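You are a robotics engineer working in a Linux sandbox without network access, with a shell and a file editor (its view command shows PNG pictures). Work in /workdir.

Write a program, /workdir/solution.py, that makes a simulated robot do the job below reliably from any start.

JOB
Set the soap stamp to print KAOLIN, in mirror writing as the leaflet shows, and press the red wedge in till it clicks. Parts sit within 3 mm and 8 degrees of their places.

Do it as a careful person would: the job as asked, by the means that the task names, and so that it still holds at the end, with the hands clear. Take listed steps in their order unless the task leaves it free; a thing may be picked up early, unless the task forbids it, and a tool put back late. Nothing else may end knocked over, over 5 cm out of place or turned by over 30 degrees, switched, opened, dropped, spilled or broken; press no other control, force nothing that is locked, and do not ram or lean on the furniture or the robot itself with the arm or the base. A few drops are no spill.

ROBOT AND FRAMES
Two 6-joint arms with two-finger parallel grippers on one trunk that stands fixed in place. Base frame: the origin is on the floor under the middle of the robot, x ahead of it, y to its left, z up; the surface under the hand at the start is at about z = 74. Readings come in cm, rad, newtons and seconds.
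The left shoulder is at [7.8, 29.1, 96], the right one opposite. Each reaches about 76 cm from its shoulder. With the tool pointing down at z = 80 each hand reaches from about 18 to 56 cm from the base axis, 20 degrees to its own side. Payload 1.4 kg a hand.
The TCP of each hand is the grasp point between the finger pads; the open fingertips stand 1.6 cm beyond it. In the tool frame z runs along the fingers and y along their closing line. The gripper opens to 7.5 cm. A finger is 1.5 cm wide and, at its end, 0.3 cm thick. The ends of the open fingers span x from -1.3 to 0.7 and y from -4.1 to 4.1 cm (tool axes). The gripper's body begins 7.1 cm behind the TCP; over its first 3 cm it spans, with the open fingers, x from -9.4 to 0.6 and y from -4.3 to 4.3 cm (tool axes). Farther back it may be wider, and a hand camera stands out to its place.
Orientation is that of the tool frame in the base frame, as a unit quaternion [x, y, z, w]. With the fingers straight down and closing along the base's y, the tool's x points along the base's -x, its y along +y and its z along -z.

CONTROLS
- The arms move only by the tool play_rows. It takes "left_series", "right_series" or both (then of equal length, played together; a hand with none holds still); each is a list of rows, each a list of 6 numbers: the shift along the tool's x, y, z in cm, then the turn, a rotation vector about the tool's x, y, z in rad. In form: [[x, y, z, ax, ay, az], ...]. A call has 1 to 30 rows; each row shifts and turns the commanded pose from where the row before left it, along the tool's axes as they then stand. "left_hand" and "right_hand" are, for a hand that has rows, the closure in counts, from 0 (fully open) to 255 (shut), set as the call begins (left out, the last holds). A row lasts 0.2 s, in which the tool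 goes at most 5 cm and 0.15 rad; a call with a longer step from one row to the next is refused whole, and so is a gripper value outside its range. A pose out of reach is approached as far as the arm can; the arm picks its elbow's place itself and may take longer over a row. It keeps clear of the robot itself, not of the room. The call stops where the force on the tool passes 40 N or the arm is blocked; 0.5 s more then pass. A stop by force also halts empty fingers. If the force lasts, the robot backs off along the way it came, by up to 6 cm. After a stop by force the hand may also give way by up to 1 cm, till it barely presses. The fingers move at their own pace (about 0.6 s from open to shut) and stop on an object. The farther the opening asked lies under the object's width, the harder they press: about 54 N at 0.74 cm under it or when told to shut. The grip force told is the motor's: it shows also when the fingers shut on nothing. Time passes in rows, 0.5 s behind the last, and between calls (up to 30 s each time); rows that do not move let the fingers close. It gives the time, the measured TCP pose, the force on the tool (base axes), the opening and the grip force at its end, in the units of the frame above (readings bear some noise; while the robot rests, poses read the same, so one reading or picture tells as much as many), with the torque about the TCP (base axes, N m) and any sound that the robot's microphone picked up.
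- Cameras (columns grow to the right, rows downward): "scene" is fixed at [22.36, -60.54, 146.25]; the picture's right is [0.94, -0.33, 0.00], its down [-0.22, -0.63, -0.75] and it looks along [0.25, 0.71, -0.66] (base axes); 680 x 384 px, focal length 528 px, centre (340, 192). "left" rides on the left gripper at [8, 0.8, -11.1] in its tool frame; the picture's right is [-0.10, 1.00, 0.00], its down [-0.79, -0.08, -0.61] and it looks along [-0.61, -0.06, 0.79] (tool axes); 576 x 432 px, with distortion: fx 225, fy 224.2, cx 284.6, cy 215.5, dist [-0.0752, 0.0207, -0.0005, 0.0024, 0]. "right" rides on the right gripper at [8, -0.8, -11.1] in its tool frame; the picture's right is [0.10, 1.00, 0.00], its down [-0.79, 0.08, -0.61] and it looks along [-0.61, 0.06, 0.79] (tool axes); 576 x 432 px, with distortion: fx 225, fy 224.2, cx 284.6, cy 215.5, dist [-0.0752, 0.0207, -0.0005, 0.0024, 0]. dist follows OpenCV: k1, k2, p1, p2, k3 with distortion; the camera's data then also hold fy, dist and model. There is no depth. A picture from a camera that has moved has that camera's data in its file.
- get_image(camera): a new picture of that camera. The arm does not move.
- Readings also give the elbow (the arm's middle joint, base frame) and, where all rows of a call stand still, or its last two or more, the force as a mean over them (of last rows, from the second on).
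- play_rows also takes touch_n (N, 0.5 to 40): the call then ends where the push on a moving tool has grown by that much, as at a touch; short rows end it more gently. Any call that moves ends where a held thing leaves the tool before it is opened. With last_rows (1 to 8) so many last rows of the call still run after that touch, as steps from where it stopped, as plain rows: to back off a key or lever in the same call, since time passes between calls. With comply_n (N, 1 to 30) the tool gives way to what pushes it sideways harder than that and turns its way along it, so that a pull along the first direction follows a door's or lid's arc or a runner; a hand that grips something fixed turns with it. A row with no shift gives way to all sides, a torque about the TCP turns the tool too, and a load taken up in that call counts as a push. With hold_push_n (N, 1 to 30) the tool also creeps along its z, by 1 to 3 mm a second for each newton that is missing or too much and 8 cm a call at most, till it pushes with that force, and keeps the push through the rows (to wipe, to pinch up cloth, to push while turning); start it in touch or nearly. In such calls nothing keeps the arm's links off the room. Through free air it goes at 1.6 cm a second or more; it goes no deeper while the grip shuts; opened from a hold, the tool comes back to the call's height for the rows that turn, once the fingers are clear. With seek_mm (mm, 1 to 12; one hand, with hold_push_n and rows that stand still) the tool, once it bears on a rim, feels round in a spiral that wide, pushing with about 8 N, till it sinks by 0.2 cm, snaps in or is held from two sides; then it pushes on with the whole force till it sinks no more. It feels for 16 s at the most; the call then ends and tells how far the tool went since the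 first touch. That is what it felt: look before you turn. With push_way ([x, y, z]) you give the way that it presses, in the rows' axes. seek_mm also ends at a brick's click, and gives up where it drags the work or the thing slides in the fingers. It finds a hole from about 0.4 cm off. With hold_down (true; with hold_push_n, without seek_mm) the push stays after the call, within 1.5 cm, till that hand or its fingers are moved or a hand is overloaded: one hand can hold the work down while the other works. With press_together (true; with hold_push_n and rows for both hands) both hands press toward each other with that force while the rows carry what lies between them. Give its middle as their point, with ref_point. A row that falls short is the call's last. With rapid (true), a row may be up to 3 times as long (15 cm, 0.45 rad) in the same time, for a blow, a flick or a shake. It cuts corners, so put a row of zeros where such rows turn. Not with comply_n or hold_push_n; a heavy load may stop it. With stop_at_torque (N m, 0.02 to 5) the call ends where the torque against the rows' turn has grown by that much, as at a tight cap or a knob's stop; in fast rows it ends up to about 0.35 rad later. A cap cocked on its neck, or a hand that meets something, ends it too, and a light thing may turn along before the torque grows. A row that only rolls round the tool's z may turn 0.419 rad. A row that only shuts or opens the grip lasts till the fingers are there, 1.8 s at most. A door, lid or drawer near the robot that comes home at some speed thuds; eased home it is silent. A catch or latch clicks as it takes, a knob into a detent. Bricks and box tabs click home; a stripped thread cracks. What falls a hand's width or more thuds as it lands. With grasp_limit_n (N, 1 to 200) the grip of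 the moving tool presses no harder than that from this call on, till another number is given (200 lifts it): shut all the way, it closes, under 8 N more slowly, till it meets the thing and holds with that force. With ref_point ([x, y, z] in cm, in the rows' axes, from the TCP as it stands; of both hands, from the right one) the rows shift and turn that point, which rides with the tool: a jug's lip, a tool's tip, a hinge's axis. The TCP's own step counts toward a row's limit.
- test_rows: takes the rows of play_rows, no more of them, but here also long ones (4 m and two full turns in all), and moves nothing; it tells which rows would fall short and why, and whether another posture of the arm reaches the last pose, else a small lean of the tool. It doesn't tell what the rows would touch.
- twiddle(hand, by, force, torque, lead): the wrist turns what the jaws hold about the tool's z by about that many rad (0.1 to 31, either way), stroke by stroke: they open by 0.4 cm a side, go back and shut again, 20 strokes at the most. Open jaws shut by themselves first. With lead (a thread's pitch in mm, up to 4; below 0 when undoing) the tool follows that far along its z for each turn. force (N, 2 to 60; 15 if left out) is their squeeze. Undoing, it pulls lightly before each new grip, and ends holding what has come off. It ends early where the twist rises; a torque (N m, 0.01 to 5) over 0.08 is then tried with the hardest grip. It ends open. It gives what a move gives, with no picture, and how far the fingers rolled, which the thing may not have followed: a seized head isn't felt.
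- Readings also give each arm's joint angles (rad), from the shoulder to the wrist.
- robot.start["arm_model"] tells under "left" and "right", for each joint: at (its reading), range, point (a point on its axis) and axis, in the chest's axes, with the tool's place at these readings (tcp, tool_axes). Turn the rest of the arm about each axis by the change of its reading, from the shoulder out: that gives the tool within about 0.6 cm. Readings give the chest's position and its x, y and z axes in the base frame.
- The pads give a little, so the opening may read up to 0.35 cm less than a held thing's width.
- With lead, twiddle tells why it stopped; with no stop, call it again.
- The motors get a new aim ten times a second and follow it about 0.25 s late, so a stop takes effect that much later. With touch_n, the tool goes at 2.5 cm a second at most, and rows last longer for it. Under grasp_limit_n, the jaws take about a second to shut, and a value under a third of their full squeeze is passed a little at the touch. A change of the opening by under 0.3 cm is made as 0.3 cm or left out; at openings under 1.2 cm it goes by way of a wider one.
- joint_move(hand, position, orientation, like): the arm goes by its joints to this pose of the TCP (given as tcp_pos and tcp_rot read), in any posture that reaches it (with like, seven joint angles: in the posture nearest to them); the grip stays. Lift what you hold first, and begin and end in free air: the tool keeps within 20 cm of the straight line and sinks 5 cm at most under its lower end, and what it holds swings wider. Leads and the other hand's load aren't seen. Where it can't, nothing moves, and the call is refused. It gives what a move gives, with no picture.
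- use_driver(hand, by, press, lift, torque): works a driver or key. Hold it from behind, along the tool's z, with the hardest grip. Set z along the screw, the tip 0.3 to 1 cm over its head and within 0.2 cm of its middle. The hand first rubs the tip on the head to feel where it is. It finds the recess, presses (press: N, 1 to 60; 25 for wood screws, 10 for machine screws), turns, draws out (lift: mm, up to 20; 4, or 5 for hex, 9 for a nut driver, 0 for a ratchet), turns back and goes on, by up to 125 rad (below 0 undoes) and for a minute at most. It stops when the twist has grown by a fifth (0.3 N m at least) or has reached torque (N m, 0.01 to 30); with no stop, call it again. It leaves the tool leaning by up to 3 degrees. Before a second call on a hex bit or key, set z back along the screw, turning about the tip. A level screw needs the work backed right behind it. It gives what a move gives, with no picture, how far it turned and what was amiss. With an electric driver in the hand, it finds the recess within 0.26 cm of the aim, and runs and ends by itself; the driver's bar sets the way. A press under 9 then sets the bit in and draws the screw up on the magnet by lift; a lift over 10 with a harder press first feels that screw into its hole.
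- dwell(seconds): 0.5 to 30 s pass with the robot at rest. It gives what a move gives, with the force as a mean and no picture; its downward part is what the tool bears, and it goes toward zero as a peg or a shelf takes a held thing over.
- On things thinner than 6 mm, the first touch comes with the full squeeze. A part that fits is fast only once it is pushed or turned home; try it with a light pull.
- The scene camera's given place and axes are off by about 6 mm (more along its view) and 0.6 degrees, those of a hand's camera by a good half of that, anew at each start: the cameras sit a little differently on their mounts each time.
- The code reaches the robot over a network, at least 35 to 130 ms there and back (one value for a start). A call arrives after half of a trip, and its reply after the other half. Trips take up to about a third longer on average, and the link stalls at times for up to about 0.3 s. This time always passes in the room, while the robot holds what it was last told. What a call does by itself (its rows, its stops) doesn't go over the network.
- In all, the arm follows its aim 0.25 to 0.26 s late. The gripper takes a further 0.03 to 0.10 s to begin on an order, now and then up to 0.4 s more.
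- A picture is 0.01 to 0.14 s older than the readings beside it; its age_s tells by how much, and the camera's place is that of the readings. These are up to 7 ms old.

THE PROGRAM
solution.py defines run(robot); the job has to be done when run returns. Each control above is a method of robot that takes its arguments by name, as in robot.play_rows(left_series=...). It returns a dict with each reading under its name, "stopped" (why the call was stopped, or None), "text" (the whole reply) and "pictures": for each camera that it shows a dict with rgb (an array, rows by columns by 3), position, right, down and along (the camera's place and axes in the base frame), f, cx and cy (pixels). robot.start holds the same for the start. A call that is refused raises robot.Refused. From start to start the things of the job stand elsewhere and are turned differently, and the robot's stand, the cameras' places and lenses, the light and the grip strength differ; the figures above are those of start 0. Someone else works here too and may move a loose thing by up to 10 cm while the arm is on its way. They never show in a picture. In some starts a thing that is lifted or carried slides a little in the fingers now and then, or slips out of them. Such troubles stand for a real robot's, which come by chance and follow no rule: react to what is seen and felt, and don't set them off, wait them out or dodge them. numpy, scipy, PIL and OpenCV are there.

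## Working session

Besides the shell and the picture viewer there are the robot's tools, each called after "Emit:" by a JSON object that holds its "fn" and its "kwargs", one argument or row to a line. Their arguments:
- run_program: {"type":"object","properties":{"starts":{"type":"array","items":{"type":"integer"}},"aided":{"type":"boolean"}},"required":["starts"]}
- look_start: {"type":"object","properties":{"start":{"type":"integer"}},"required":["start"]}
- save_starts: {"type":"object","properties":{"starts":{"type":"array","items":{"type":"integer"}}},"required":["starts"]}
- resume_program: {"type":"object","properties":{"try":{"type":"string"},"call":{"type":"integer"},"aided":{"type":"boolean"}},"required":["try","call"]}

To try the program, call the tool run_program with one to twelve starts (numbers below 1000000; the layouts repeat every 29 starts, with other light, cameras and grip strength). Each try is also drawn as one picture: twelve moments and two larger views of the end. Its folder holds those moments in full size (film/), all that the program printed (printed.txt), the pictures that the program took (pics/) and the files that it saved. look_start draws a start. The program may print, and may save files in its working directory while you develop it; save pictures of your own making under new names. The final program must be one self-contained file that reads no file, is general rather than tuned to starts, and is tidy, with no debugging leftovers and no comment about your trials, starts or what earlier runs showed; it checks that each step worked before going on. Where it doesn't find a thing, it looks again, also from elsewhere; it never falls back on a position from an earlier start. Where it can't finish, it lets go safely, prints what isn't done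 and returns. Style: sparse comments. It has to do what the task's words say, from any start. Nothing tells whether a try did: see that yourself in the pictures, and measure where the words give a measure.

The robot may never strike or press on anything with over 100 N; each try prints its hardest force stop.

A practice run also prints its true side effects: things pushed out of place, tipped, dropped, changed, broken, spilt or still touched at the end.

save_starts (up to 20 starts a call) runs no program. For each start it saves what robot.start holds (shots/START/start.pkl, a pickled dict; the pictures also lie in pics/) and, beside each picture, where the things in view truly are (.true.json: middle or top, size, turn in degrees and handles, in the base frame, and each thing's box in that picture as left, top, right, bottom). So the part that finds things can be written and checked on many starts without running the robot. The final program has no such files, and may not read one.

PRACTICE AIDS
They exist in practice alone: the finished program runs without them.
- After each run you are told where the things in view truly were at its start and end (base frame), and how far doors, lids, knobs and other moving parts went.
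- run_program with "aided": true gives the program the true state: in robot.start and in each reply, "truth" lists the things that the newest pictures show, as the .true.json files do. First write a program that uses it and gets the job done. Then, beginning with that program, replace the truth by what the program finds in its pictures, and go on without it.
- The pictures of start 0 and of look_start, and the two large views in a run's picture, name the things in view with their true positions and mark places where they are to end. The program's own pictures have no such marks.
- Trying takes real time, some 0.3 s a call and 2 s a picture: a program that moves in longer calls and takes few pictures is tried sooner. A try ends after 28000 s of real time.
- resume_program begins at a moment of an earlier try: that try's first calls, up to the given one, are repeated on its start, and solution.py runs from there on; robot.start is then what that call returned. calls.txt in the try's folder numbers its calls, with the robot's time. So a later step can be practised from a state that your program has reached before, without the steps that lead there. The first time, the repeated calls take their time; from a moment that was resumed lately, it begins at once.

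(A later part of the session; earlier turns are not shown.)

Emit:
{"fn": "run_program", "kwargs": {
  "starts": [143,144,145,146,147,148,149,150,151,152,153,154]
}}

```text
start 143: the program ran to its end; ended at 607 s after 280 calls; force stops 0; side effects: none; picture: runs/057_start143/film.png
truly, at the start (base frame, cm): stamp holder middle [54.1, 16.2, 75.8], turned 152.0 degrees; letter n block middle [38.8, 14.2, 75.2], turned 97.0 degrees; letter i block middle [45.2, 5.4, 75.2], turned 125.0 degrees; letter l block middle [60.4, 32.5, 75.2], turned 53.0 degrees; letter o block middle [52.7, 8.1, 75.2], turned -124.0 degrees; letter a block middle [41.7, 21.2, 75.2], turned 171.0 degrees; letter k block middle [70.2, 9.9, 75.2], turned -63.0 degrees; lock wedge middle [55.3, -7.3, 75.0], turned 48.0 degrees; letter t block middle [48.3, 25.0, 75.2], turned -90.0 degrees; letter e block middle [54.8, 2.0, 75.2], turned -90.0 degrees; mould tube middle [58.3, -16.0, 80.0], turned -90.0 degrees; silicone end plug middle [52.8, -25.0, 75.0], turned -90.0 degrees; battery pack middle [52.3, 43.0, 76.2], turned -90.0 degrees
truly, at the end (base frame, cm): stamp holder middle [54.1, 16.2, 75.8], turned 152.0 degrees; letter n block middle [57.7, 14.3, 77.9], turned 152.0 degrees; letter i block middle [56.6, 14.9, 77.9], turned 152.0 degrees; letter l block middle [55.6, 15.5, 77.9], turned 152.0 degrees; letter o block middle [54.3, 16.1, 77.9], turned 152.0 degrees; letter a block middle [53.1, 16.8, 77.9], turned 152.0 degrees; letter k block middle [51.8, 17.5, 77.9], turned 151.0 degrees; lock wedge middle [50.5, 18.1, 77.8], turned 152.0 degrees; battery pack middle [52.3, 43.0, 76.2], turned -90.0 degrees; stand post middle [52.3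, 57.5, 82.8], turned -90.0 degrees; clamp knob middle [52.3, 50.5, 75.0], turned -90.0 degrees; letter t block middle [48.3, 25.0, 75.2], turned -90.0 degrees; silicone end plug middle [52.8, -25.0, 75.0], turned -90.0 degrees; column mould base middle [59.8, -40.0, 82.5], turned -90.0 degrees; kaolin dose jar middle [61.3, 41.5, 76.7], turned -90.0 degrees; holder arm middle [60.3, 53.3, 74.7], turned 180.0 degrees
Setback: the K has slid in the fingers
The stamp reads KAOLIN in mirror writing, and the wedge has clicked.

start 144: the program ran to its end; ended at 624 s after 276 calls; force stops 0; side effects: none; picture: runs/057_start144/film.png
truly, at the start (base frame, cm): stamp holder middle [34.8, 8.3, 75.8], turned 128.0 degrees; letter n block middle [44.9, 4.7, 75.2], turned 153.0 degrees; letter i block middle [52.5, 4.8, 75.2], turned 92.0 degrees; letter l block middle [48.9, 16.3, 75.2], turned -45.0 degrees; letter o block middle [32.1, 18.1, 75.2], turned -179.0 degrees; letter a block middle [29.7, 27.7, 75.2], turned -34.0 degrees; letter k block middle [55.6, 14.8, 75.2], turned 69.0 degrees; lock wedge middle [29.1, -12.1, 75.0], turned 0.0 degrees; letter t block middle [43.3, 20.0, 75.2], turned -90.0 degrees; letter e block middle [49.8, -3.0, 75.2], turned -90.0 degrees; battery pack middle [47.3, 38.0, 76.2], turned -90.0 degrees; mould tube middle [53.3, -21.0, 80.0], turned -90.0 degrees; silicone end plug middle [47.8, -30.0, 75.0], turned -90.0 degrees; kaolin dose jar middle [56.3, 36.5, 76.7], turned -90.0 degrees; clamp knob middle [47.3, 45.5, 75.0], turned -90.0 degrees; stand post middle [47.3, 52.5, 82.8], turned -90.0 degrees
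truly, at the end (base frame, cm): stamp holder middle [34.8, 8.3, 75.8], turned 128.0 degrees; letter n block middle [37.3, 5.1, 77.9], turned 128.0 degrees; letter i block middle [36.6, 6.1, 77.9], turned 129.0 degrees; letter l block middle [35.8, 7.0, 77.9], turned 129.0 degrees; letter o block middle [35.0, 8.1, 77.9], turned 129.0 degrees; letter a block middle [34.1, 9.2, 77.9], turned 129.0 degrees; lock wedge middle [32.3, 11.5, 77.8], turned -52.0 degrees; battery pack middle [47.3, 38.0, 76.2], turned -90.0 degrees; silicone end plug middle [47.8, -30.0, 75.0], turned -90.0 degrees; column mould base middle [54.8, -45.0, 82.5], turned -90.0 degrees; letter t block middle [43.3, 20.0, 75.2], turned -90.0 degrees; kaolin dose jar middle [56.3, 36.5, 76.7], turned -90.0 degrees; mould tube middle [53.3, -21.0, 80.0], turned -90.0 degrees; pull rod middle [66.3, -31.0, 83.0], turned -90.0 degrees; oats dose jar middle [64.8, 36.5, 76.7], turned -90.0 degrees
The stamp reads KAOLIN in mirror writing, and the wedge has clicked.

start 145: the program ran to its end; ended at 676 s after 299 calls; force stops 0; side effects: none; picture: runs/057_start145/film.png
truly, at the start (base frame, cm): stamp holder middle [28.2, 5.8, 75.8], turned -178.0 degrees; letter n block middle [47.7, 13.8, 75.2], turned -176.0 degrees; letter i block middle [42.6, -1.1, 75.2], turned 41.0 degrees; letter l block middle [48.8, -2.5, 75.2], turned -149.0 degrees; letter o block middle [61.5, 3.4, 75.2], turned -46.0 degrees; letter a block middle [48.0, 24.5, 75.2], turned 64.0 degrees; letter k block middle [38.5, -9.1, 75.2], turned -153.0 degrees; lock wedge middle [49.0, -11.5, 75.0], turned -163.0 degrees; letter t block middle [43.3, 15.0, 75.2], turned -90.0 degrees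; letter e block middle [49.8, -8.0, 75.2], turned -90.0 degrees; mould tube middle [53.3, -26.0, 80.0], turned -90.0 degrees; battery pack middle [47.3, 33.0, 76.2], turned -90.0 degrees; silicone end plug middle [47.8, -35.0, 75.0], turned -90.0 degrees; kaolin dose jar middle [56.3, 31.5, 76.7], turned -90.0 degrees; clamp knob middle [47.3, 40.5, 75.0], turned -90.0 degrees; stand post middle [47.3, 47.5, 82.8], turned -90.0 degrees
truly, at the end (base frame, cm): stamp holder middle [28.2, 5.8, 75.8], turned -178.0 degrees; letter n block middle [32.3, 6.0, 77.9], turned -178.0 degrees; letter i block middle [31.1, 5.9, 77.9], turned 2.0 degrees; letter l block middle [29.9, 5.9, 77.9], turned -178.0 degrees; letter o block middle [28.5, 5.8, 77.9], turned 2.0 degrees; letter a block middle [27.1, 5.8, 77.9], turned -178.0 degrees; letter k block middle [25.6, 5.7, 77.9], turned -177.0 degrees; lock wedge middle [24.2, 5.6, 77.8], turned 3.0 degrees; stand post middle [47.3, 47.5, 82.8], turned -90.0 degrees; clamp knob middle [47.3, 40.5, 75.0], turned -90.0 degrees; battery pack middle [47.3, 33.0, 76.2], turned -90.0 degrees; silicone end plug middle [47.8, -35.0, 75.0], turned -90.0 degrees; mould tube middle [53.3, -26.0, 80.0], turned -90.0 degrees; holder arm middle [55.3, 43.3, 74.7], turned -180.0 degrees; column mould base middle [54.8, -50.0, 82.5], turned -90.0 degrees; kaolin dose jar middle [56.3, 31.5, 76.7], turned -90.0 degrees
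Setback: the right arm stopped: stopped in row 10 (right hand): the held thing left the tool; the commanded pose is now the measured one
The stamp reads KAOLIN in mirror writing, and the wedge has clicked.

start 146: the program ran to its end; ended at 557 s after 248 calls; force stops 0; side effects: none; picture: runs/057_start146/film.png
truly, at the start (base frame, cm): stamp holder middle [32.2, 3.4, 75.8], turned 71.0 degrees; letter n block middle [61.9, -6.2, 75.2], turned 10.0 degrees; letter i block middle [57.3, 0.2, 75.2], turned -6.0 degrees; letter l block middle [48.5, -2.9, 75.2], turned 158.0 degrees; letter o block middle [51.3, -9.2, 75.2], turned 54.0 degrees; letter a block middle [53.5, 3.2, 75.2], turned 22.0 degrees; letter k block middle [45.0, 1.5, 75.2], turned 8.0 degrees; lock wedge middle [41.2, 24.7, 75.0], turned -41.0 degrees; letter t block middle [43.3, 10.0, 75.2], turned -90.0 degrees; battery pack middle [47.3, 28.0, 76.2], turned -90.0 degrees; clamp knob middle [47.3, 35.5, 75.0], turned -90.0 degrees; kaolin dose jar middle [56.3, 26.5, 76.7], turned -90.0 degrees; stand post middle [47.3, 42.5, 82.8], turned -90.0 degrees; letter e block middle [49.8, -13.0, 75.2], turned -90.0 degrees; holder arm middle [55.3, 38.3, 74.7], turned -180.0 degrees; oats dose jar middle [64.8, 26.5, 76.7], turned -90.0 degrees
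truly, at the end (base frame, cm): stamp holder middle [32.2, 3.4, 75.8], turned 71.0 degrees; letter n block middle [30.8, -0.4, 77.9], turned 71.0 degrees; letter i block middle [31.2, 0.7, 77.9], turned -109.0 degrees; letter l block middle [31.6, 1.8, 77.9], turned 71.0 degrees; letter o block middle [32.1, 3.1, 77.9], turned 71.0 degrees; letter a block middle [32.5, 4.5, 77.9], turned 72.0 degrees; letter k block middle [33.0, 5.9, 77.9], turned 70.0 degrees; lock wedge middle [33.5, 7.2, 77.8], turned -109.0 degrees; stand post middle [47.3, 42.5, 82.8], turned -90.0 degrees; silicone end plug middle [47.8, -40.0, 75.0], turned -90.0 degrees; clamp knob middle [47.3, 35.5, 75.0], turned -90.0 degrees; battery pack middle [47.3, 28.0, 76.2], turned -90.0 degrees; mould tube middle [53.3, -31.0, 80.0], turned -90.0 degrees; holder arm middle [55.3, 38.3, 74.7], turned -180.0 degrees; flower screen middle [56.8, -40.0, 75.1], turned -90.0 degrees; column mould base middle [54.8, -55.0, 82.5], turned -90.0 degrees
The stamp reads KAOLIN in mirror writing, and the wedge has clicked.

start 147: the program ran to its end; ended at 674 s after 296 calls; force stops 0; side effects: none; picture: runs/057_start147/film.png
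truly, at the start (base frame, cm): stamp holder middle [36.2, -4.4, 75.8], turned 89.0 degrees; letter n block middle [43.7, 2.6, 75.2], turned -163.0 degrees; letter i block middle [49.0, 10.4, 75.2], turned -178.0 degrees; letter l block middle [52.5, 6.7, 75.2], turned 159.0 degrees; letter o block middle [51.7, -15.3, 75.2], turned -46.0 degrees; letter a block middle [56.5, 10.1, 75.2], turned 170.0 degrees; letter k block middle [53.8, 2.4, 75.2], turned -110.0 degrees; lock wedge middle [61.5, 5.3, 75.0], turned 66.0 degrees; letter t block middle [43.3, 15.0, 75.2], turned -90.0 degrees; mould tube middle [53.3, -26.0, 80.0], turned -90.0 degrees; letter e block middle [49.8, -8.0, 75.2], turned -90.0 degrees; silicone end plug middle [47.8, -35.0, 75.0], turned -90.0 degrees; battery pack middle [47.3, 33.0, 76.2], turned -90.0 degrees; flower screen middle [56.8, -35.0, 75.1], turned -90.0 degrees; kaolin dose jar middle [56.3, 31.5, 76.7], turned -90.0 degrees; pull rod middle [66.3, -36.0, 83.0], turned -90.0 degrees
truly, at the end (base frame, cm): stamp holder middle [36.2, -4.5, 75.8], turned 89.0 degrees; letter n block middle [36.1, -8.5, 77.9], turned 89.0 degrees; letter i block middle [36.2, -7.3, 77.9], turned 89.0 degrees; letter l block middle [36.1, -6.1, 77.9], turned 90.0 degrees; letter o block middle [36.2, -4.7, 77.9], turned -90.0 degrees; letter a block middle [36.2, -3.3, 77.9], turned 90.0 degrees; letter k block middle [36.2, -1.9, 77.9], turned 90.0 degrees; lock wedge middle [36.2, -0.4, 77.8], turned -90.0 degrees; stand post middle [47.3, 47.5, 82.8], turned -90.0 degrees; clamp knob middle [47.3, 40.5, 75.0], turned -90.0 degrees; silicone end plug middle [47.8, -35.0, 75.0], turned -90.0 degrees; battery pack middle [47.3, 33.0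, 76.2], turned -90.0 degrees; mould tube middle [53.3, -26.0, 80.0], turned -90.0 degrees; column mould base middle [54.8, -50.0, 82.5], turned -90.0 degrees; holder arm middle [55.3, 43.3, 74.7], turned 180.0 degrees; flower screen middle [56.8, -35.0, 75.1], turned -90.0 degrees
Setback: the left arm stopped: stopped in row 12 (left hand): the held thing left the tool; the commanded pose is now the measured one
Setback: the wedge isn't where it was
Setback: the wedge doesn't sit right in the fingers
The stamp reads KAOLIN in mirror writing, and the wedge has clicked.

start 148: the program ran to its end; ended at 557 s after 267 calls; force stops 0; side effects: none; picture: runs/057_start148/film.png
truly, at the start (base frame, cm): stamp holder middle [41.3, 18.3, 75.8], turned 157.0 degrees; letter n block middle [36.3, 27.9, 75.2], turned -126.0 degrees; letter i block middle [52.1, 11.2, 75.2], turned -18.0 degrees; letter l block middle [53.4, 25.5, 75.2], turned 42.0 degrees; letter o block middle [63.3, 6.7, 75.2], turned -9.0 degrees; letter a block middle [53.0, 32.2, 75.2], turned -171.0 degrees; letter k block middle [59.1, 20.3, 75.2], turned 179.0 degrees; lock wedge middle [39.4, -0.1, 75.0], turned -9.0 degrees; letter t block middle [48.3, 30.0, 75.2], turned -90.0 degrees; battery pack middle [52.3, 48.0, 76.2], turned -90.0 degrees; letter e block middle [54.8, 7.0, 75.2], turned -90.0 degrees; mould tube middle [58.3, -11.0, 80.0], turned -90.0 degrees; kaolin dose jar middle [61.3, 46.5, 76.7], turned -90.0 degrees; silicone end plug middle [52.8, -20.0, 75.0], turned -90.0 degrees; clamp knob middle [52.3, 55.5, 75.0], turned -90.0 degrees; stand post middle [52.3, 62.5, 82.8], turned -90.0 degrees
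truly, at the end (base frame, cm): stamp holder middle [41.3, 18.3, 75.8], turned 157.0 degrees; letter n block middle [45.0, 16.7, 77.9], turned 157.0 degrees; letter i block middle [43.9, 17.2, 77.9], turned -23.0 degrees; letter l block middle [42.8, 17.6, 77.9], turned 157.0 degrees; letter o block middle [41.5, 18.2, 77.9], turned -23.0 degrees; letter a block middle [40.3, 18.8, 77.9], turned 157.0 degrees; letter k block middle [38.9, 19.4, 77.9], turned 156.0 degrees; lock wedge middle [37.6, 19.9, 77.8], turned -23.0 degrees; letter t block middle [48.3, 30.0, 75.2], turned -90.0 degrees; battery pack middle [52.3, 48.0, 76.2], turned -90.0 degrees; kaolin dose jar middle [61.3, 46.5, 76.7], turned -90.0 degrees; column mould base middle [59.8, -35.0, 82.5], turned -90.0 degrees; silicone end plug middle [52.8, -20.0, 75.0], turned -90.0 degrees
Setback: the K has slid in the fingers
The stamp reads KAOLIN in mirror writing, and the wedge has clicked.

start 149: the program ran to its end; ended at 630 s after 287 calls; force stops 0; side effects: none; picture: runs/057_start149/film.png
truly, at the start (base frame, cm): stamp holder middle [51.2, 7.1, 75.8], turned -12.0 degrees; letter n block middle [40.6, 3.9, 75.2], turned -123.0 degrees; letter i block middle [48.6, -8.9, 75.2], turned -39.0 degrees; letter l block middle [63.4, 0.7, 75.2], turned 5.0 degrees; letter o block middle [43.0, -0.8, 75.2], turned 142.0 degrees; letter a block middle [37.5, 16.6, 75.2], turned -42.0 degrees; letter k block middle [35.1, -7.1, 75.2], turned -160.0 degrees; lock wedge middle [55.0, 15.2, 75.0], turned 115.0 degrees; mould tube middle [58.3, -26.0, 80.0], turned -90.0 degrees; letter e block middle [54.8, -8.0, 75.2], turned -90.0 degrees; silicone end plug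 middle [52.8, -35.0, 75.0], turned -90.0 degrees; stand post middle [52.3, 47.5, 82.8], turned -90.0 degrees; clamp knob middle [52.3, 40.5, 75.0], turned -90.0 degrees; flower screen middle [61.8, -35.0, 75.1], turned -90.0 degrees; battery pack middle [52.3, 33.0, 76.2], turned -90.0 degrees; letter t block middle [48.3, 15.0, 75.2], turned -90.0 degrees
truly, at the end (base frame, cm): stamp holder middle [51.2, 7.1, 75.8], turned -12.0 degrees; letter n block middle [47.2, 8.0, 77.9], turned -12.0 degrees; letter i block middle [48.4, 7.8, 77.9], turned -12.0 degrees; letter l block middle [49.5, 7.5, 77.9], turned -12.0 degrees; letter o block middle [50.9, 7.2, 77.9], turned 168.0 degrees; letter a block middle [52.3, 6.9, 77.9], turned -12.0 degrees; letter k block middle [53.6, 6.6, 77.9], turned -12.0 degrees; lock wedge middle [55.1, 6.3, 77.8], turned 168.0 degrees; battery pack middle [52.3, 33.0, 76.2], turned -90.0 degrees; silicone end plug middle [52.8, -35.0, 75.0], turned -90.0 degrees; mould tube middle [58.3, -26.0, 80.0], turned -90.0 degrees; holder arm middle [60.3, 43.3, 74.7], turned 180.0 degrees; letter t block middle [48.3, 15.0, 75.2], turned -90.0 degrees; kaolin dose jar middle [61.3, 31.5, 76.7], turned -90.0 degrees; column mould base middle [59.8, -50.0, 82.5], turned -90.0 degrees; flower screen middle [61.8, -35.0, 75.1], turned -90.0 degrees
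The stamp reads KAOLIN in mirror writing, and the wedge has clicked.

start 150: the program ran to its end; ended at 705 s after 314 calls; force stops 0; side effects: none; picture: runs/057_start150/film.png
truly, at the start (base frame, cm): stamp holder middle [55.5, 20.9, 75.8], turned 66.0 degrees; letter n block middle [50.8, 32.1, 75.2], turned -40.0 degrees; letter i block middle [43.5, -7.6, 75.2], turned 57.0 degrees; letter l block middle [34.3, 16.6, 75.2], turned 13.0 degrees; letter o block middle [52.4, 5.7, 75.2], turned -39.0 degrees; letter a block middle [49.0, -7.6, 75.2], turned -171.0 degrees; letter k block middle [58.8, -8.7, 75.2], turned -15.0 degrees; lock wedge middle [54.0, -1.7, 75.0], turned -166.0 degrees; letter t block middle [43.3, 20.0, 75.2], turned -90.0 degrees; battery pack middle [47.3, 38.0, 76.2], turned -90.0 degrees; silicone end plug middle [47.8, -30.0, 75.0], turned -90.0 degrees; kaolin dose jar middle [56.3, 36.5, 76.7], turned -90.0 degrees; column mould base middle [54.8, -45.0, 82.5], turned -90.0 degrees; clamp knob middle [47.3, 45.5, 75.0], turned -90.0 degrees; letter e block middle [49.8, -3.0, 75.2], turned -90.0 degrees; stand post middle [47.3, 52.5, 82.8], turned -90.0 degrees
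truly, at the end (base frame, cm): stamp holder middle [55.5, 20.9, 75.8], turned 66.0 degrees; letter n block middle [53.8, 17.2, 77.9], turned -114.0 degrees; letter i block middle [54.3, 18.2, 77.9], turned -114.0 degrees; letter l block middle [54.8, 19.3, 77.9], turned 66.0 degrees; letter o block middle [55.4, 20.6, 77.9], turned 66.0 degrees; letter a block middle [56.0, 21.9, 77.9], turned 66.0 degrees; letter k block middle [56.5, 23.2, 77.9], turned 66.0 degrees; lock wedge middle [57.2, 24.6, 77.8], turned 66.0 degrees; stand post middle [47.3, 52.5, 82.8], turned -90.0 degrees; battery pack middle [47.3, 38.0, 76.2], turned -90.0 degrees; clamp knob middle [47.3, 45.5, 75.0], turned -90.0 degrees; silicone end plug middle [47.8, -30.0, 75.0], turned -90.0 degrees; letter t block middle [43.3, 20.0, 75.2], turned -90.0 degrees; kaolin dose jar middle [56.3, 36.5, 76.7], turned -90.0 degrees; column mould base middle [54.8, -45.0, 82.5], turned -90.0 degrees; holder arm middle [55.3, 48.3, 74.7], turned -180.0 degrees
The stamp reads KAOLIN in mirror writing, and the wedge has clicked.

start 151: the program ran to its end; ended at 612 s after 287 calls; force stops 0; side effects: none; picture: runs/057_start151/film.png
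truly, at the start (base frame, cm): stamp holder middle [43.6, 5.8, 75.8], turned -99.0 degrees; letter n block middle [54.0, 8.4, 75.2], turned 69.0 degrees; letter i block middle [59.3, -14.4, 75.2], turned -109.0 degrees; letter l block middle [34.1, 29.8, 75.2], turned -108.0 degrees; letter o block middle [61.1, 18.4, 75.2], turned 145.0 degrees; letter a block middle [34.5, 15.2, 75.2], turned 178.0 degrees; letter k block middle [45.4, 16.3, 75.2], turned 82.0 degrees; lock wedge middle [57.7, 13.1, 75.0], turned -43.0 degrees; letter t block middle [43.3, 20.0, 75.2], turned -90.0 degrees; letter e block middle [49.8, -3.0, 75.2], turned -90.0 degrees; battery pack middle [47.3, 38.0, 76.2], turned -90.0 degrees; mould tube middle [53.3, -21.0, 80.0], turned -90.0 degrees; kaolin dose jar middle [56.3, 36.5, 76.7], turned -90.0 degrees; clamp knob middle [47.3, 45.5, 75.0], turned -90.0 degrees; silicone end plug middle [47.8, -30.0, 75.0], turned -90.0 degrees; stand post middle [47.3, 52.5, 82.8], turned -90.0 degrees
truly, at the end (base frame, cm): stamp holder middle [43.6, 5.8, 75.8], turned -99.0 degrees; letter n block middle [44.3, 9.8, 77.9], turned 81.0 degrees; letter i block middle [44.1, 8.6, 77.9], turned -99.0 degrees; letter l block middle [43.9, 7.4, 77.9], turned -99.0 degrees; letter o block middle [43.7, 6.1, 77.9], turned 81.0 degrees; letter a block middle [43.4, 4.7, 77.9], turned -100.0 degrees; letter k block middle [43.2, 3.3, 77.9], turned -100.0 degrees; lock wedge middle [43.0, 1.8, 77.8], turned -100.0 degrees; stand post middle [47.3, 52.5, 82.8], turned -90.0 degrees; battery pack middle [47.3, 38.0, 76.2], turned -90.0 degrees; clamp knob middle [47.3, 45.5, 75.0], turned -90.0 degrees; silicone end plug middle [47.8, -30.0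, 75.0], turned -90.0 degrees; letter t block middle [43.3, 20.0, 75.2], turned -90.0 degrees; column mould base middle [54.8, -45.0, 82.5], turned -90.0 degrees; kaolin dose jar middle [56.3, 36.5, 76.7], turned -90.0 degrees; holder arm middle [55.3, 48.3, 74.7], turned -180.0 degrees
Setback: the left arm stopped: stopped in row 7 (left hand): the held thing left the tool; the commanded pose is now the measured one
The stamp reads KAOLIN in mirror writing, and the wedge has clicked.

start 152: the program ran to its end; ended at 579 s after 274 calls; force stops 0; side effects: none; picture: runs/057_start152/film.png
truly, at the start (base frame, cm): stamp holder middle [48.4, 8.3, 75.8], turned -179.0 degrees; letter n block middle [40.9, -0.7, 75.2], turned 120.0 degrees; letter i block middle [33.3, -4.9, 75.2], turned -93.0 degrees; letter l block middle [53.8, -5.5, 75.2], turned -79.0 degrees; letter o block middle [61.5, 18.0, 75.2], turned 105.0 degrees; letter a block middle [49.1, 21.3, 75.2], turned -122.0 degrees; letter k block middle [36.8, 0.7, 75.2], turned -165.0 degrees; lock wedge middle [42.3, 25.1, 75.0], turned -16.0 degrees; letter t block middle [43.3, 20.0, 75.2], turned -90.0 degrees; mould tube middle [53.3, -21.0, 80.0], turned -90.0 degrees; letter e block middle [49.8, -3.0, 75.2], turned -90.0 degrees; silicone end plug middle [47.8, -30.0, 75.0], turned -90.0 degrees; battery pack middle [47.3, 38.0, 76.2], turned -90.0 degrees; flower screen middle [56.8, -30.0, 75.1], turned -90.0 degrees; kaolin dose jar middle [56.3, 36.5, 76.7], turned -90.0 degrees; clamp knob middle [47.3, 45.5, 75.0], turned -90.0 degrees
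truly, at the end (base frame, cm): stamp holder middle [48.5, 8.3, 75.8], turned -179.0 degrees; letter n block middle [52.5, 8.4, 77.9], turned -179.0 degrees; letter i block middle [51.3, 8.4, 77.9], turned 1.0 degrees; letter l block middle [50.1, 8.4, 77.9], turned -179.0 degrees; letter o block middle [48.7, 8.4, 77.9], turned 1.0 degrees; letter a block middle [47.3, 8.3, 77.9], turned -178.0 degrees; letter k block middle [45.9, 8.3, 77.9], turned -178.0 degrees; lock wedge middle [44.4, 8.2, 77.8], turned 2.0 degrees; stand post middle [47.3, 52.5, 82.8], turned -90.0 degrees; battery pack middle [47.3, 38.0, 76.2], turned -90.0 degrees; clamp knob middle [47.3, 45.5, 75.0], turned -90.0 degrees; silicone end plug middle [47.8, -30.0, 75.0], turned -90.0 degrees; letter t block middle [43.3, 20.0, 75.2], turned -90.0 degrees; kaolin dose jar middle [56.3, 36.5, 76.7], turned -90.0 degrees; column mould base middle [54.8, -45.0, 82.5], turned -90.0 degrees; holder arm middle [55.3, 48.3, 74.7], turned 180.0 degrees
Setback: the right arm stopped: stopped in row 8 (right hand): the held thing left the tool; the commanded pose is now the measured one
Setback: the left arm stopped: stopped in row 9 (left hand): the held thing left the tool; the commanded pose is now the measured one
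The stamp reads KAOLIN in mirror writing, and the wedge has clicked.

start 153: the program ran to its end; ended at 552 s after 256 calls; force stops 0; side effects: none; picture: runs/057_start153/film.png
truly, at the start (base frame, cm): stamp holder middle [46.1, 5.6, 75.8], turned -128.0 degrees; letter n block middle [57.4, 16.1, 75.2], turned 39.0 degrees; letter i block middle [57.5, -3.7, 75.2], turned 98.0 degrees; letter l block middle [34.1, -11.8, 75.2], turned -5.0 degrees; letter o block middle [45.2, -15.3, 75.2], turned -52.0 degrees; letter a block middle [60.2, 23.0, 75.2], turned -107.0 degrees; letter k block middle [34.7, -0.4, 75.2], turned -106.0 degrees; lock wedge middle [60.4, 5.8, 75.0], turned 13.0 degrees; letter t block middle [48.3, 15.0, 75.2], turned -90.0 degrees; letter e block middle [54.8, -8.0, 75.2], turned -90.0 degrees; mould tube middle [58.3, -26.0, 80.0], turned -90.0 degrees; battery pack middle [52.3, 33.0, 76.2], turned -90.0 degrees; silicone end plug middle [52.8, -35.0, 75.0], turned -90.0 degrees; kaolin dose jar middle [61.3, 31.5, 76.7], turned -90.0 degrees; clamp knob middle [52.3, 40.5, 75.0], turned -90.0 degrees; stand post middle [52.3, 47.5, 82.8], turned -90.0 degrees
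truly, at the end (base frame, cm): stamp holder middle [46.1, 5.6, 75.8], turned -128.0 degrees; letter n block middle [48.6, 8.8, 77.9], turned 52.0 degrees; letter i block middle [47.9, 7.9, 77.9], turned -128.0 degrees; letter l block middle [47.1, 6.9, 77.9], turned -128.0 degrees; letter o block middle [46.3, 5.8, 77.9], turned 52.0 degrees; letter a block middle [45.4, 4.7, 77.9], turned -129.0 degrees; letter k block middle [44.5, 3.6, 77.9], turned -129.0 degrees; lock wedge middle [43.6, 2.4, 77.8], turned 51.0 degrees; stand post middle [52.3, 47.5, 82.8], turned -90.0 degrees; clamp knob middle [52.3, 40.5, 75.0], turned -90.0 degrees; battery pack middle [52.3, 33.0, 76.2], turned -90.0 degrees; silicone end plug middle [52.8, -35.0, 75.0], turned -90.0 degrees; mould tube middle [58.3, -26.0, 80.0], turned -90.0 degrees; column mould base middle [59.8, -50.0, 82.5], turned -90.0 degrees; holder arm middle [60.3, 43.3, 74.7], turned 180.0 degrees; letter t block middle [48.3, 15.0, 75.2], turned -90.0 degrees
Setback: the N has moved
The stamp reads KAOLIN in mirror writing, and the wedge has clicked.

start 154: the program ran to its end; ended at 628 s after 286 calls; force stops 0; side effects: none; picture: runs/057_start154/film.png
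truly, at the start (base frame, cm): stamp holder middle [43.5, 5.7, 75.8], turned -97.0 degrees; letter n block middle [49.3, 15.4, 75.2], turned 141.0 degrees; letter i block middle [62.9, 8.8, 75.2], turned -124.0 degrees; letter l block middle [52.6, 3.1, 75.2], turned -25.0 degrees; letter o block middle [54.4, 23.9, 75.2], turned 134.0 degrees; letter a block middle [49.1, 19.1, 75.2], turned -177.0 degrees; letter k block middle [46.3, -5.5, 75.2], turned 9.0 degrees; lock wedge middle [33.8, 3.1, 75.0], turned -47.0 degrees; letter t block middle [43.3, 20.0, 75.2], turned -90.0 degrees; letter e block middle [49.8, -3.0, 75.2], turned -90.0 degrees; mould tube middle [53.3, -21.0, 80.0], turned -90.0 degrees; battery pack middle [47.3, 38.0, 76.2], turned -90.0 degrees; silicone end plug middle [47.8, -30.0, 75.0], turned -90.0 degrees; kaolin dose jar middle [56.3, 36.5, 76.7], turned -90.0 degrees; clamp knob middle [47.3, 45.5, 75.0], turned -90.0 degrees; stand post middle [47.3, 52.5, 82.8], turned -90.0 degrees
truly, at the end (base frame, cm): stamp holder middle [43.5, 5.7, 75.8], turned -98.0 degrees; letter n block middle [44.0, 9.7, 77.9], turned -98.0 degrees; letter i block middle [43.9, 8.5, 77.9], turned 82.0 degrees; letter l block middle [43.7, 7.4, 77.9], turned -98.0 degrees; letter o block middle [43.5, 6.0, 77.9], turned 82.0 degrees; letter a block middle [43.4, 4.6, 77.9], turned -98.0 degrees; letter k block middle [43.1, 3.2, 77.9], turned -98.0 degrees; lock wedge middle [43.0, 1.7, 77.8], turned -98.0 degrees; battery pack middle [47.3, 38.0, 76.2], turned -90.0 degrees; silicone end plug middle [47.8, -30.0, 75.0], turned -90.0 degrees; letter t block middle [43.3, 20.0, 75.2], turned -90.0 degrees; kaolin dose jar middle [56.3, 36.5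, 76.7], turned -90.0 degrees; column mould base middle [54.8, -45.0, 82.5], turned -90.0 degrees; mould tube middle [53.3, -21.0, 80.0], turned -90.0 degrees; flower screen middle [56.8, -30.0, 75.1], turned -90.0 degrees; oats dose jar middle [64.8, 36.5, 76.7], turned -90.0 degrees
Setback: the left arm stopped: stopped in row 6 (left hand): the held thing left the tool; the commanded pose is now the measured one
Setback: the left arm stopped: stopped in row 8 (left hand): the held thing left the tool; the commanded pose is now the measured one
Setback: the A doesn't sit right in the fingers
The stamp reads KAOLIN in mirror writing, and the wedge has clicked.
```

```bash
cd /workdir && ls runs/057_start144/pics | tail -4; cat > tmp/mont.py <<'EOF'
import glob, cv2, numpy as np
from scipy import ndimage
tiles=[]
for d in ['runs/056_start142']+sorted(glob.glob('runs/057_start*')):
    f=sorted(glob.glob(d+'/pics/*.png'))[-1]
    im=cv2.imread(f)
    cv2.putText(im,d[-3:],(5,25),0,0.9,(0,255,255),2)
    tiles.append(im)
for k in range(0,13,6):
    t=tiles[k:k+6]
    t+= [np.zeros_like(tiles[0])]*(6-len(t))
    cv2.imwrite(f'tmp/last_{k}.png',np.vstack([np.hstack(t[:3]),np.hstack(t[3:])]))
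EOF
python3 tmp/mont.py; cmp solution.py runs/057_start144/solution.py && echo same
```

```text
317_right.json
317_right.png
320_right.json
320_right.png
same
```

View /workdir/runs/057_start144/film.png

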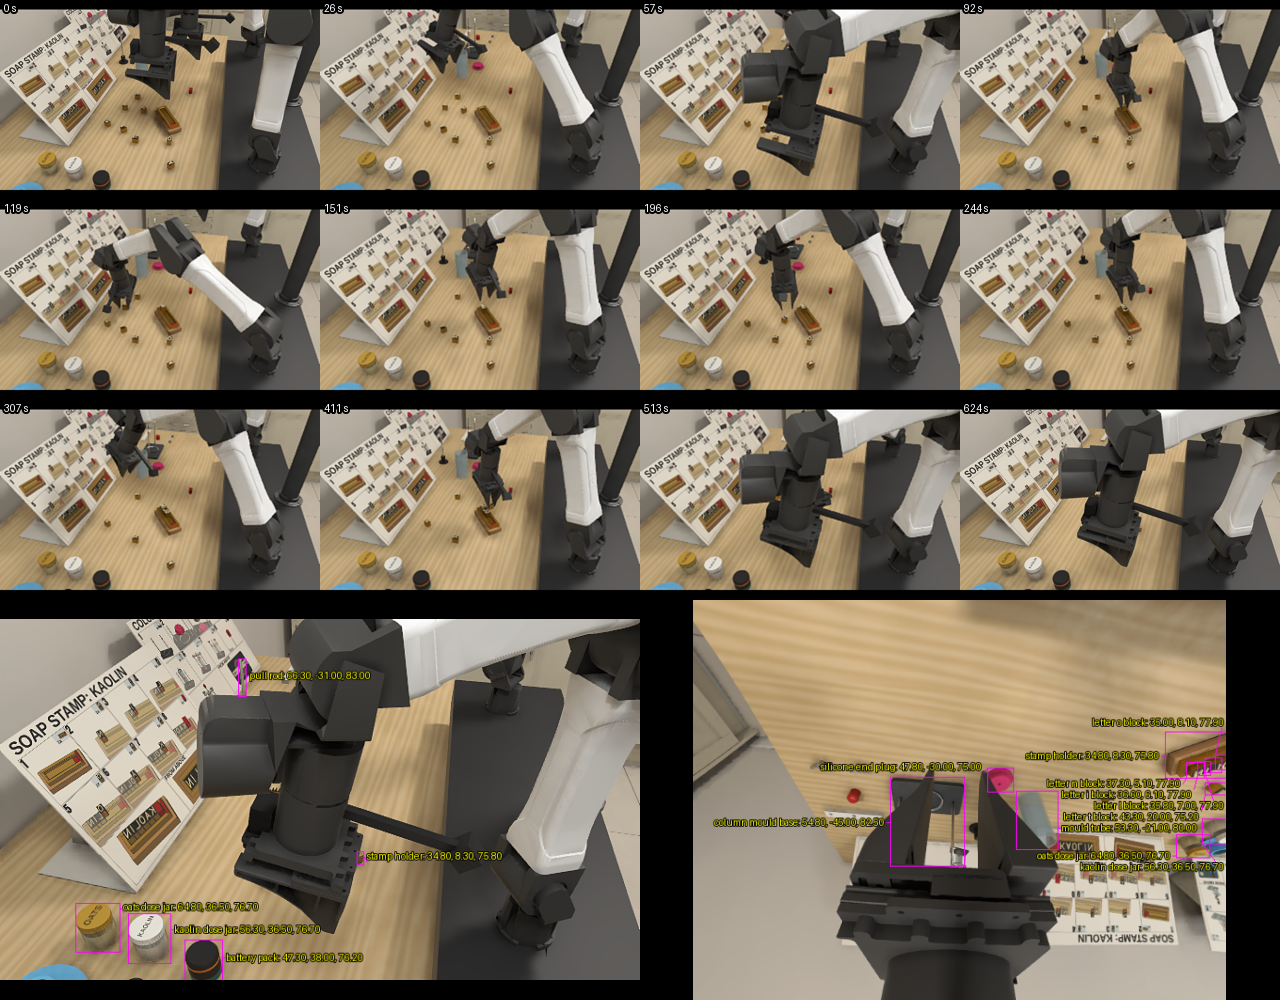

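View /workdir/tmp/last_0.png

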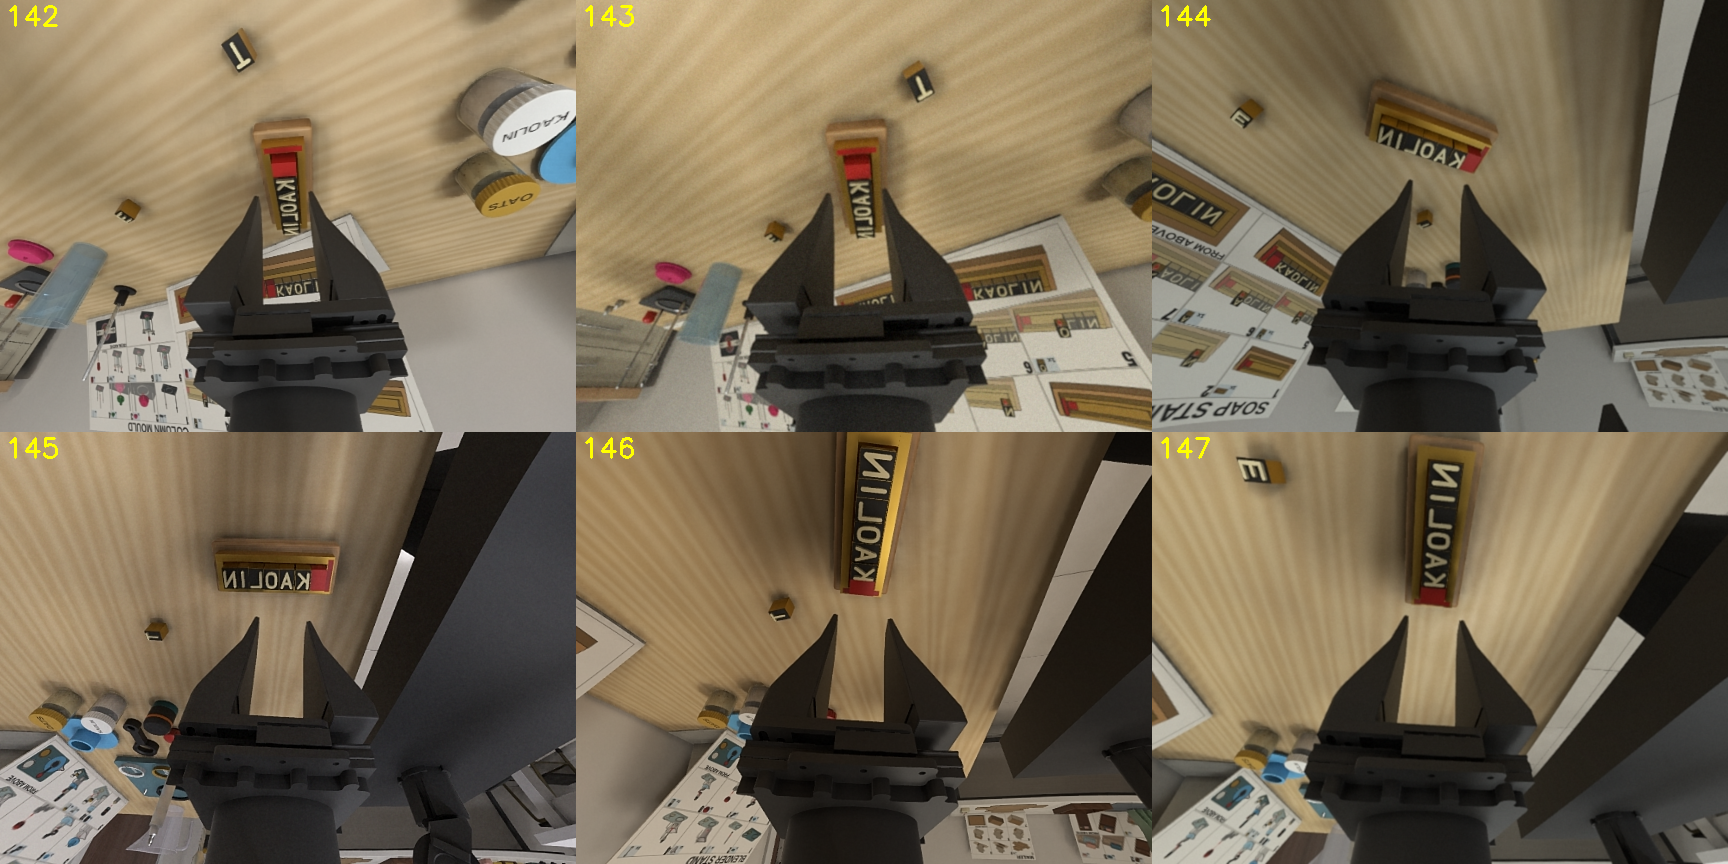

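View /workdir/tmp/last_6.png

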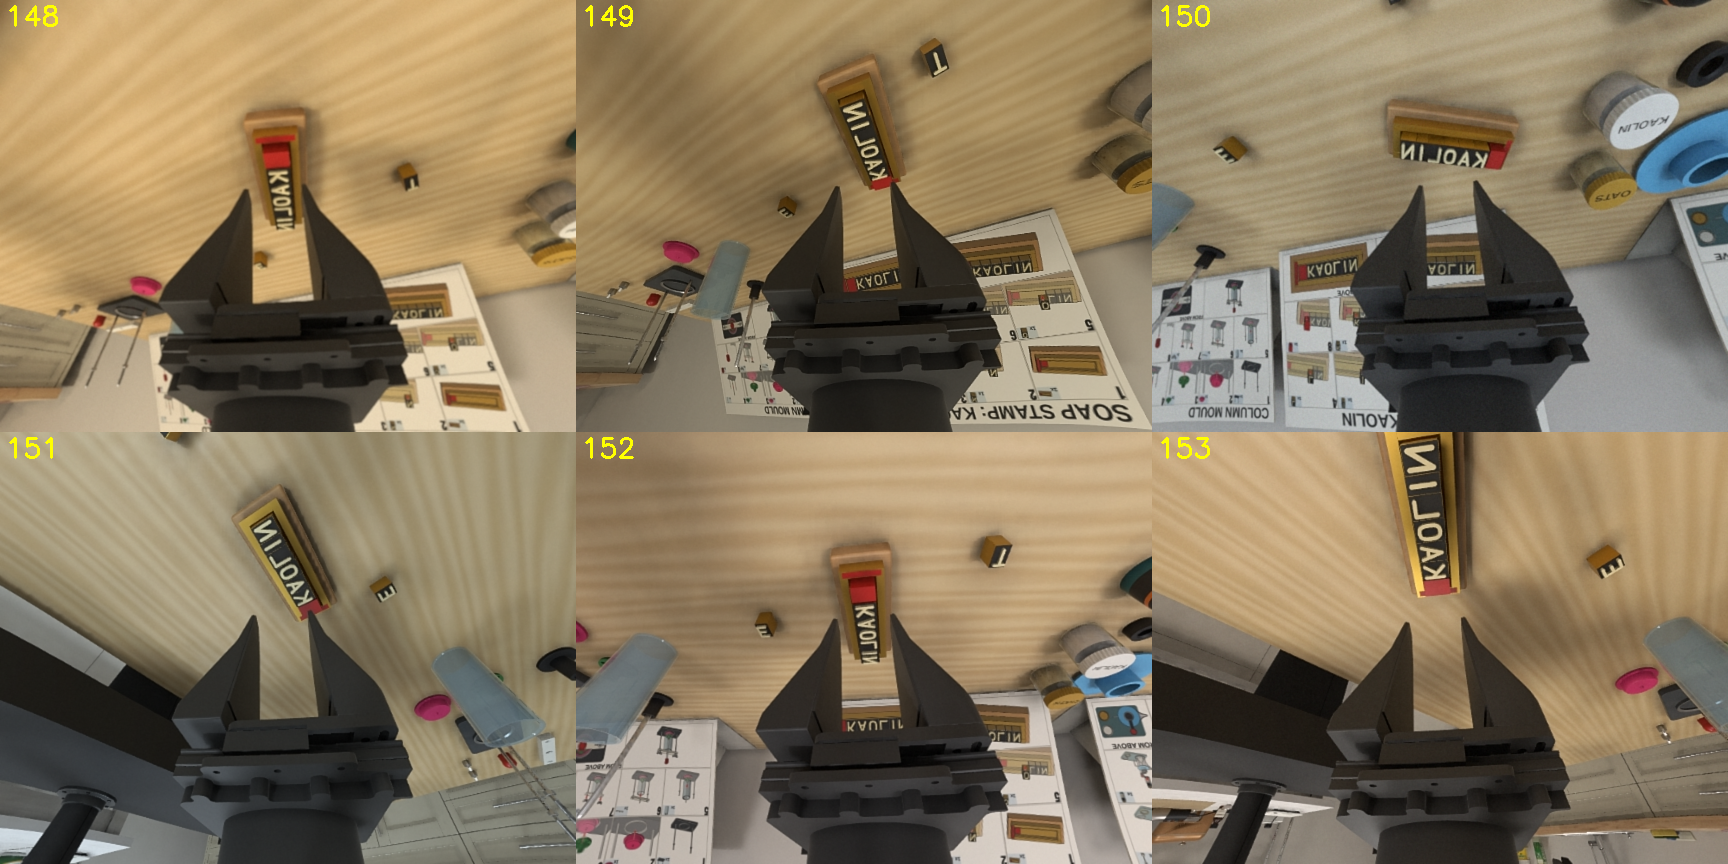

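View /workdir/tmp/last_12.png

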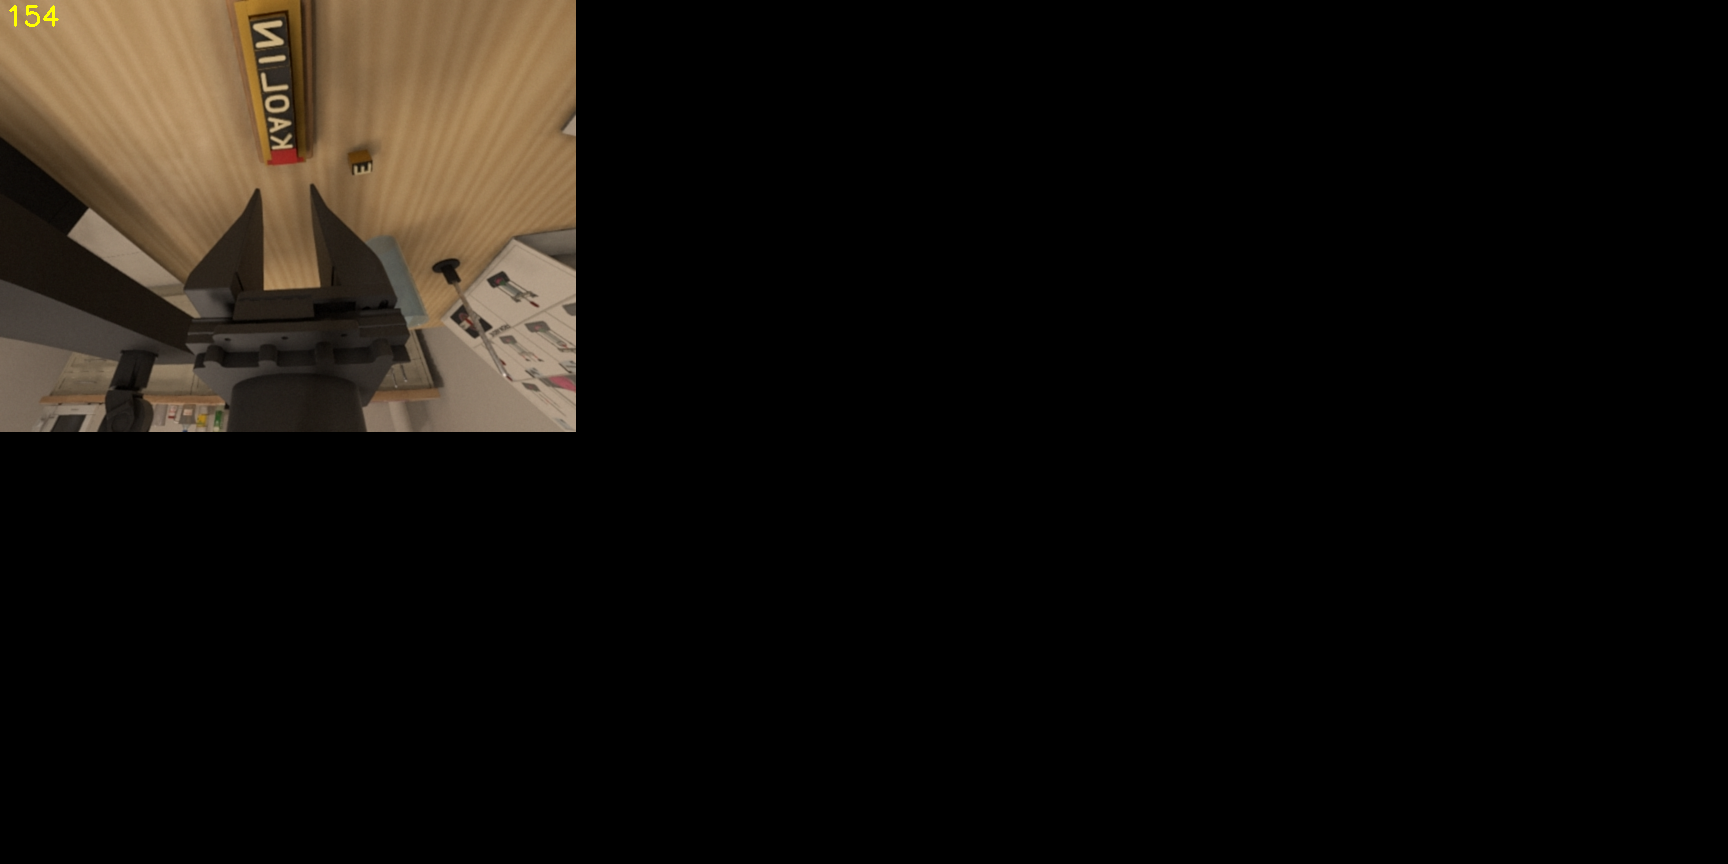

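```bash
cd /workdir && for d in runs/056_start142 runs/057_start*; do echo "$d slips=$(grep -c 'left the tool' $d/printed.txt) slid=$(grep -c -E 'slid|sit right' $d/printed.txt) $(tail -1 $d/printed.txt | cut -c1-40)"; done; cmp solution.py runs/057_start154/solution.py && echo same
```

```text
runs/056_start142 slips=0 slid=0 The stamp reads KAOLIN in mirror writing
runs/057_start143 slips=0 slid=1 The stamp reads KAOLIN in mirror writing
runs/057_start144 slips=0 slid=0 The stamp reads KAOLIN in mirror writing
runs/057_start145 slips=1 slid=0 The stamp reads KAOLIN in mirror writing
runs/057_start146 slips=0 slid=0 The stamp reads KAOLIN in mirror writing
runs/057_start147 slips=1 slid=1 The stamp reads KAOLIN in mirror writing
runs/057_start148 slips=0 slid=1 The stamp reads KAOLIN in mirror writing
runs/057_start149 slips=0 slid=0 The stamp reads KAOLIN in mirror writing
runs/057_start150 slips=0 slid=0 The stamp reads KAOLIN in mirror writing
runs/057_start151 slips=1 slid=0 The stamp reads KAOLIN in mirror writing
runs/057_start152 slips=2 slid=0 The stamp reads KAOLIN in mirror writing
runs/057_start153 slips=0 slid=0 The stamp reads KAOLIN in mirror writing
runs/057_start154 slips=2 slid=1 The stamp reads KAOLIN in mirror writing
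same
```

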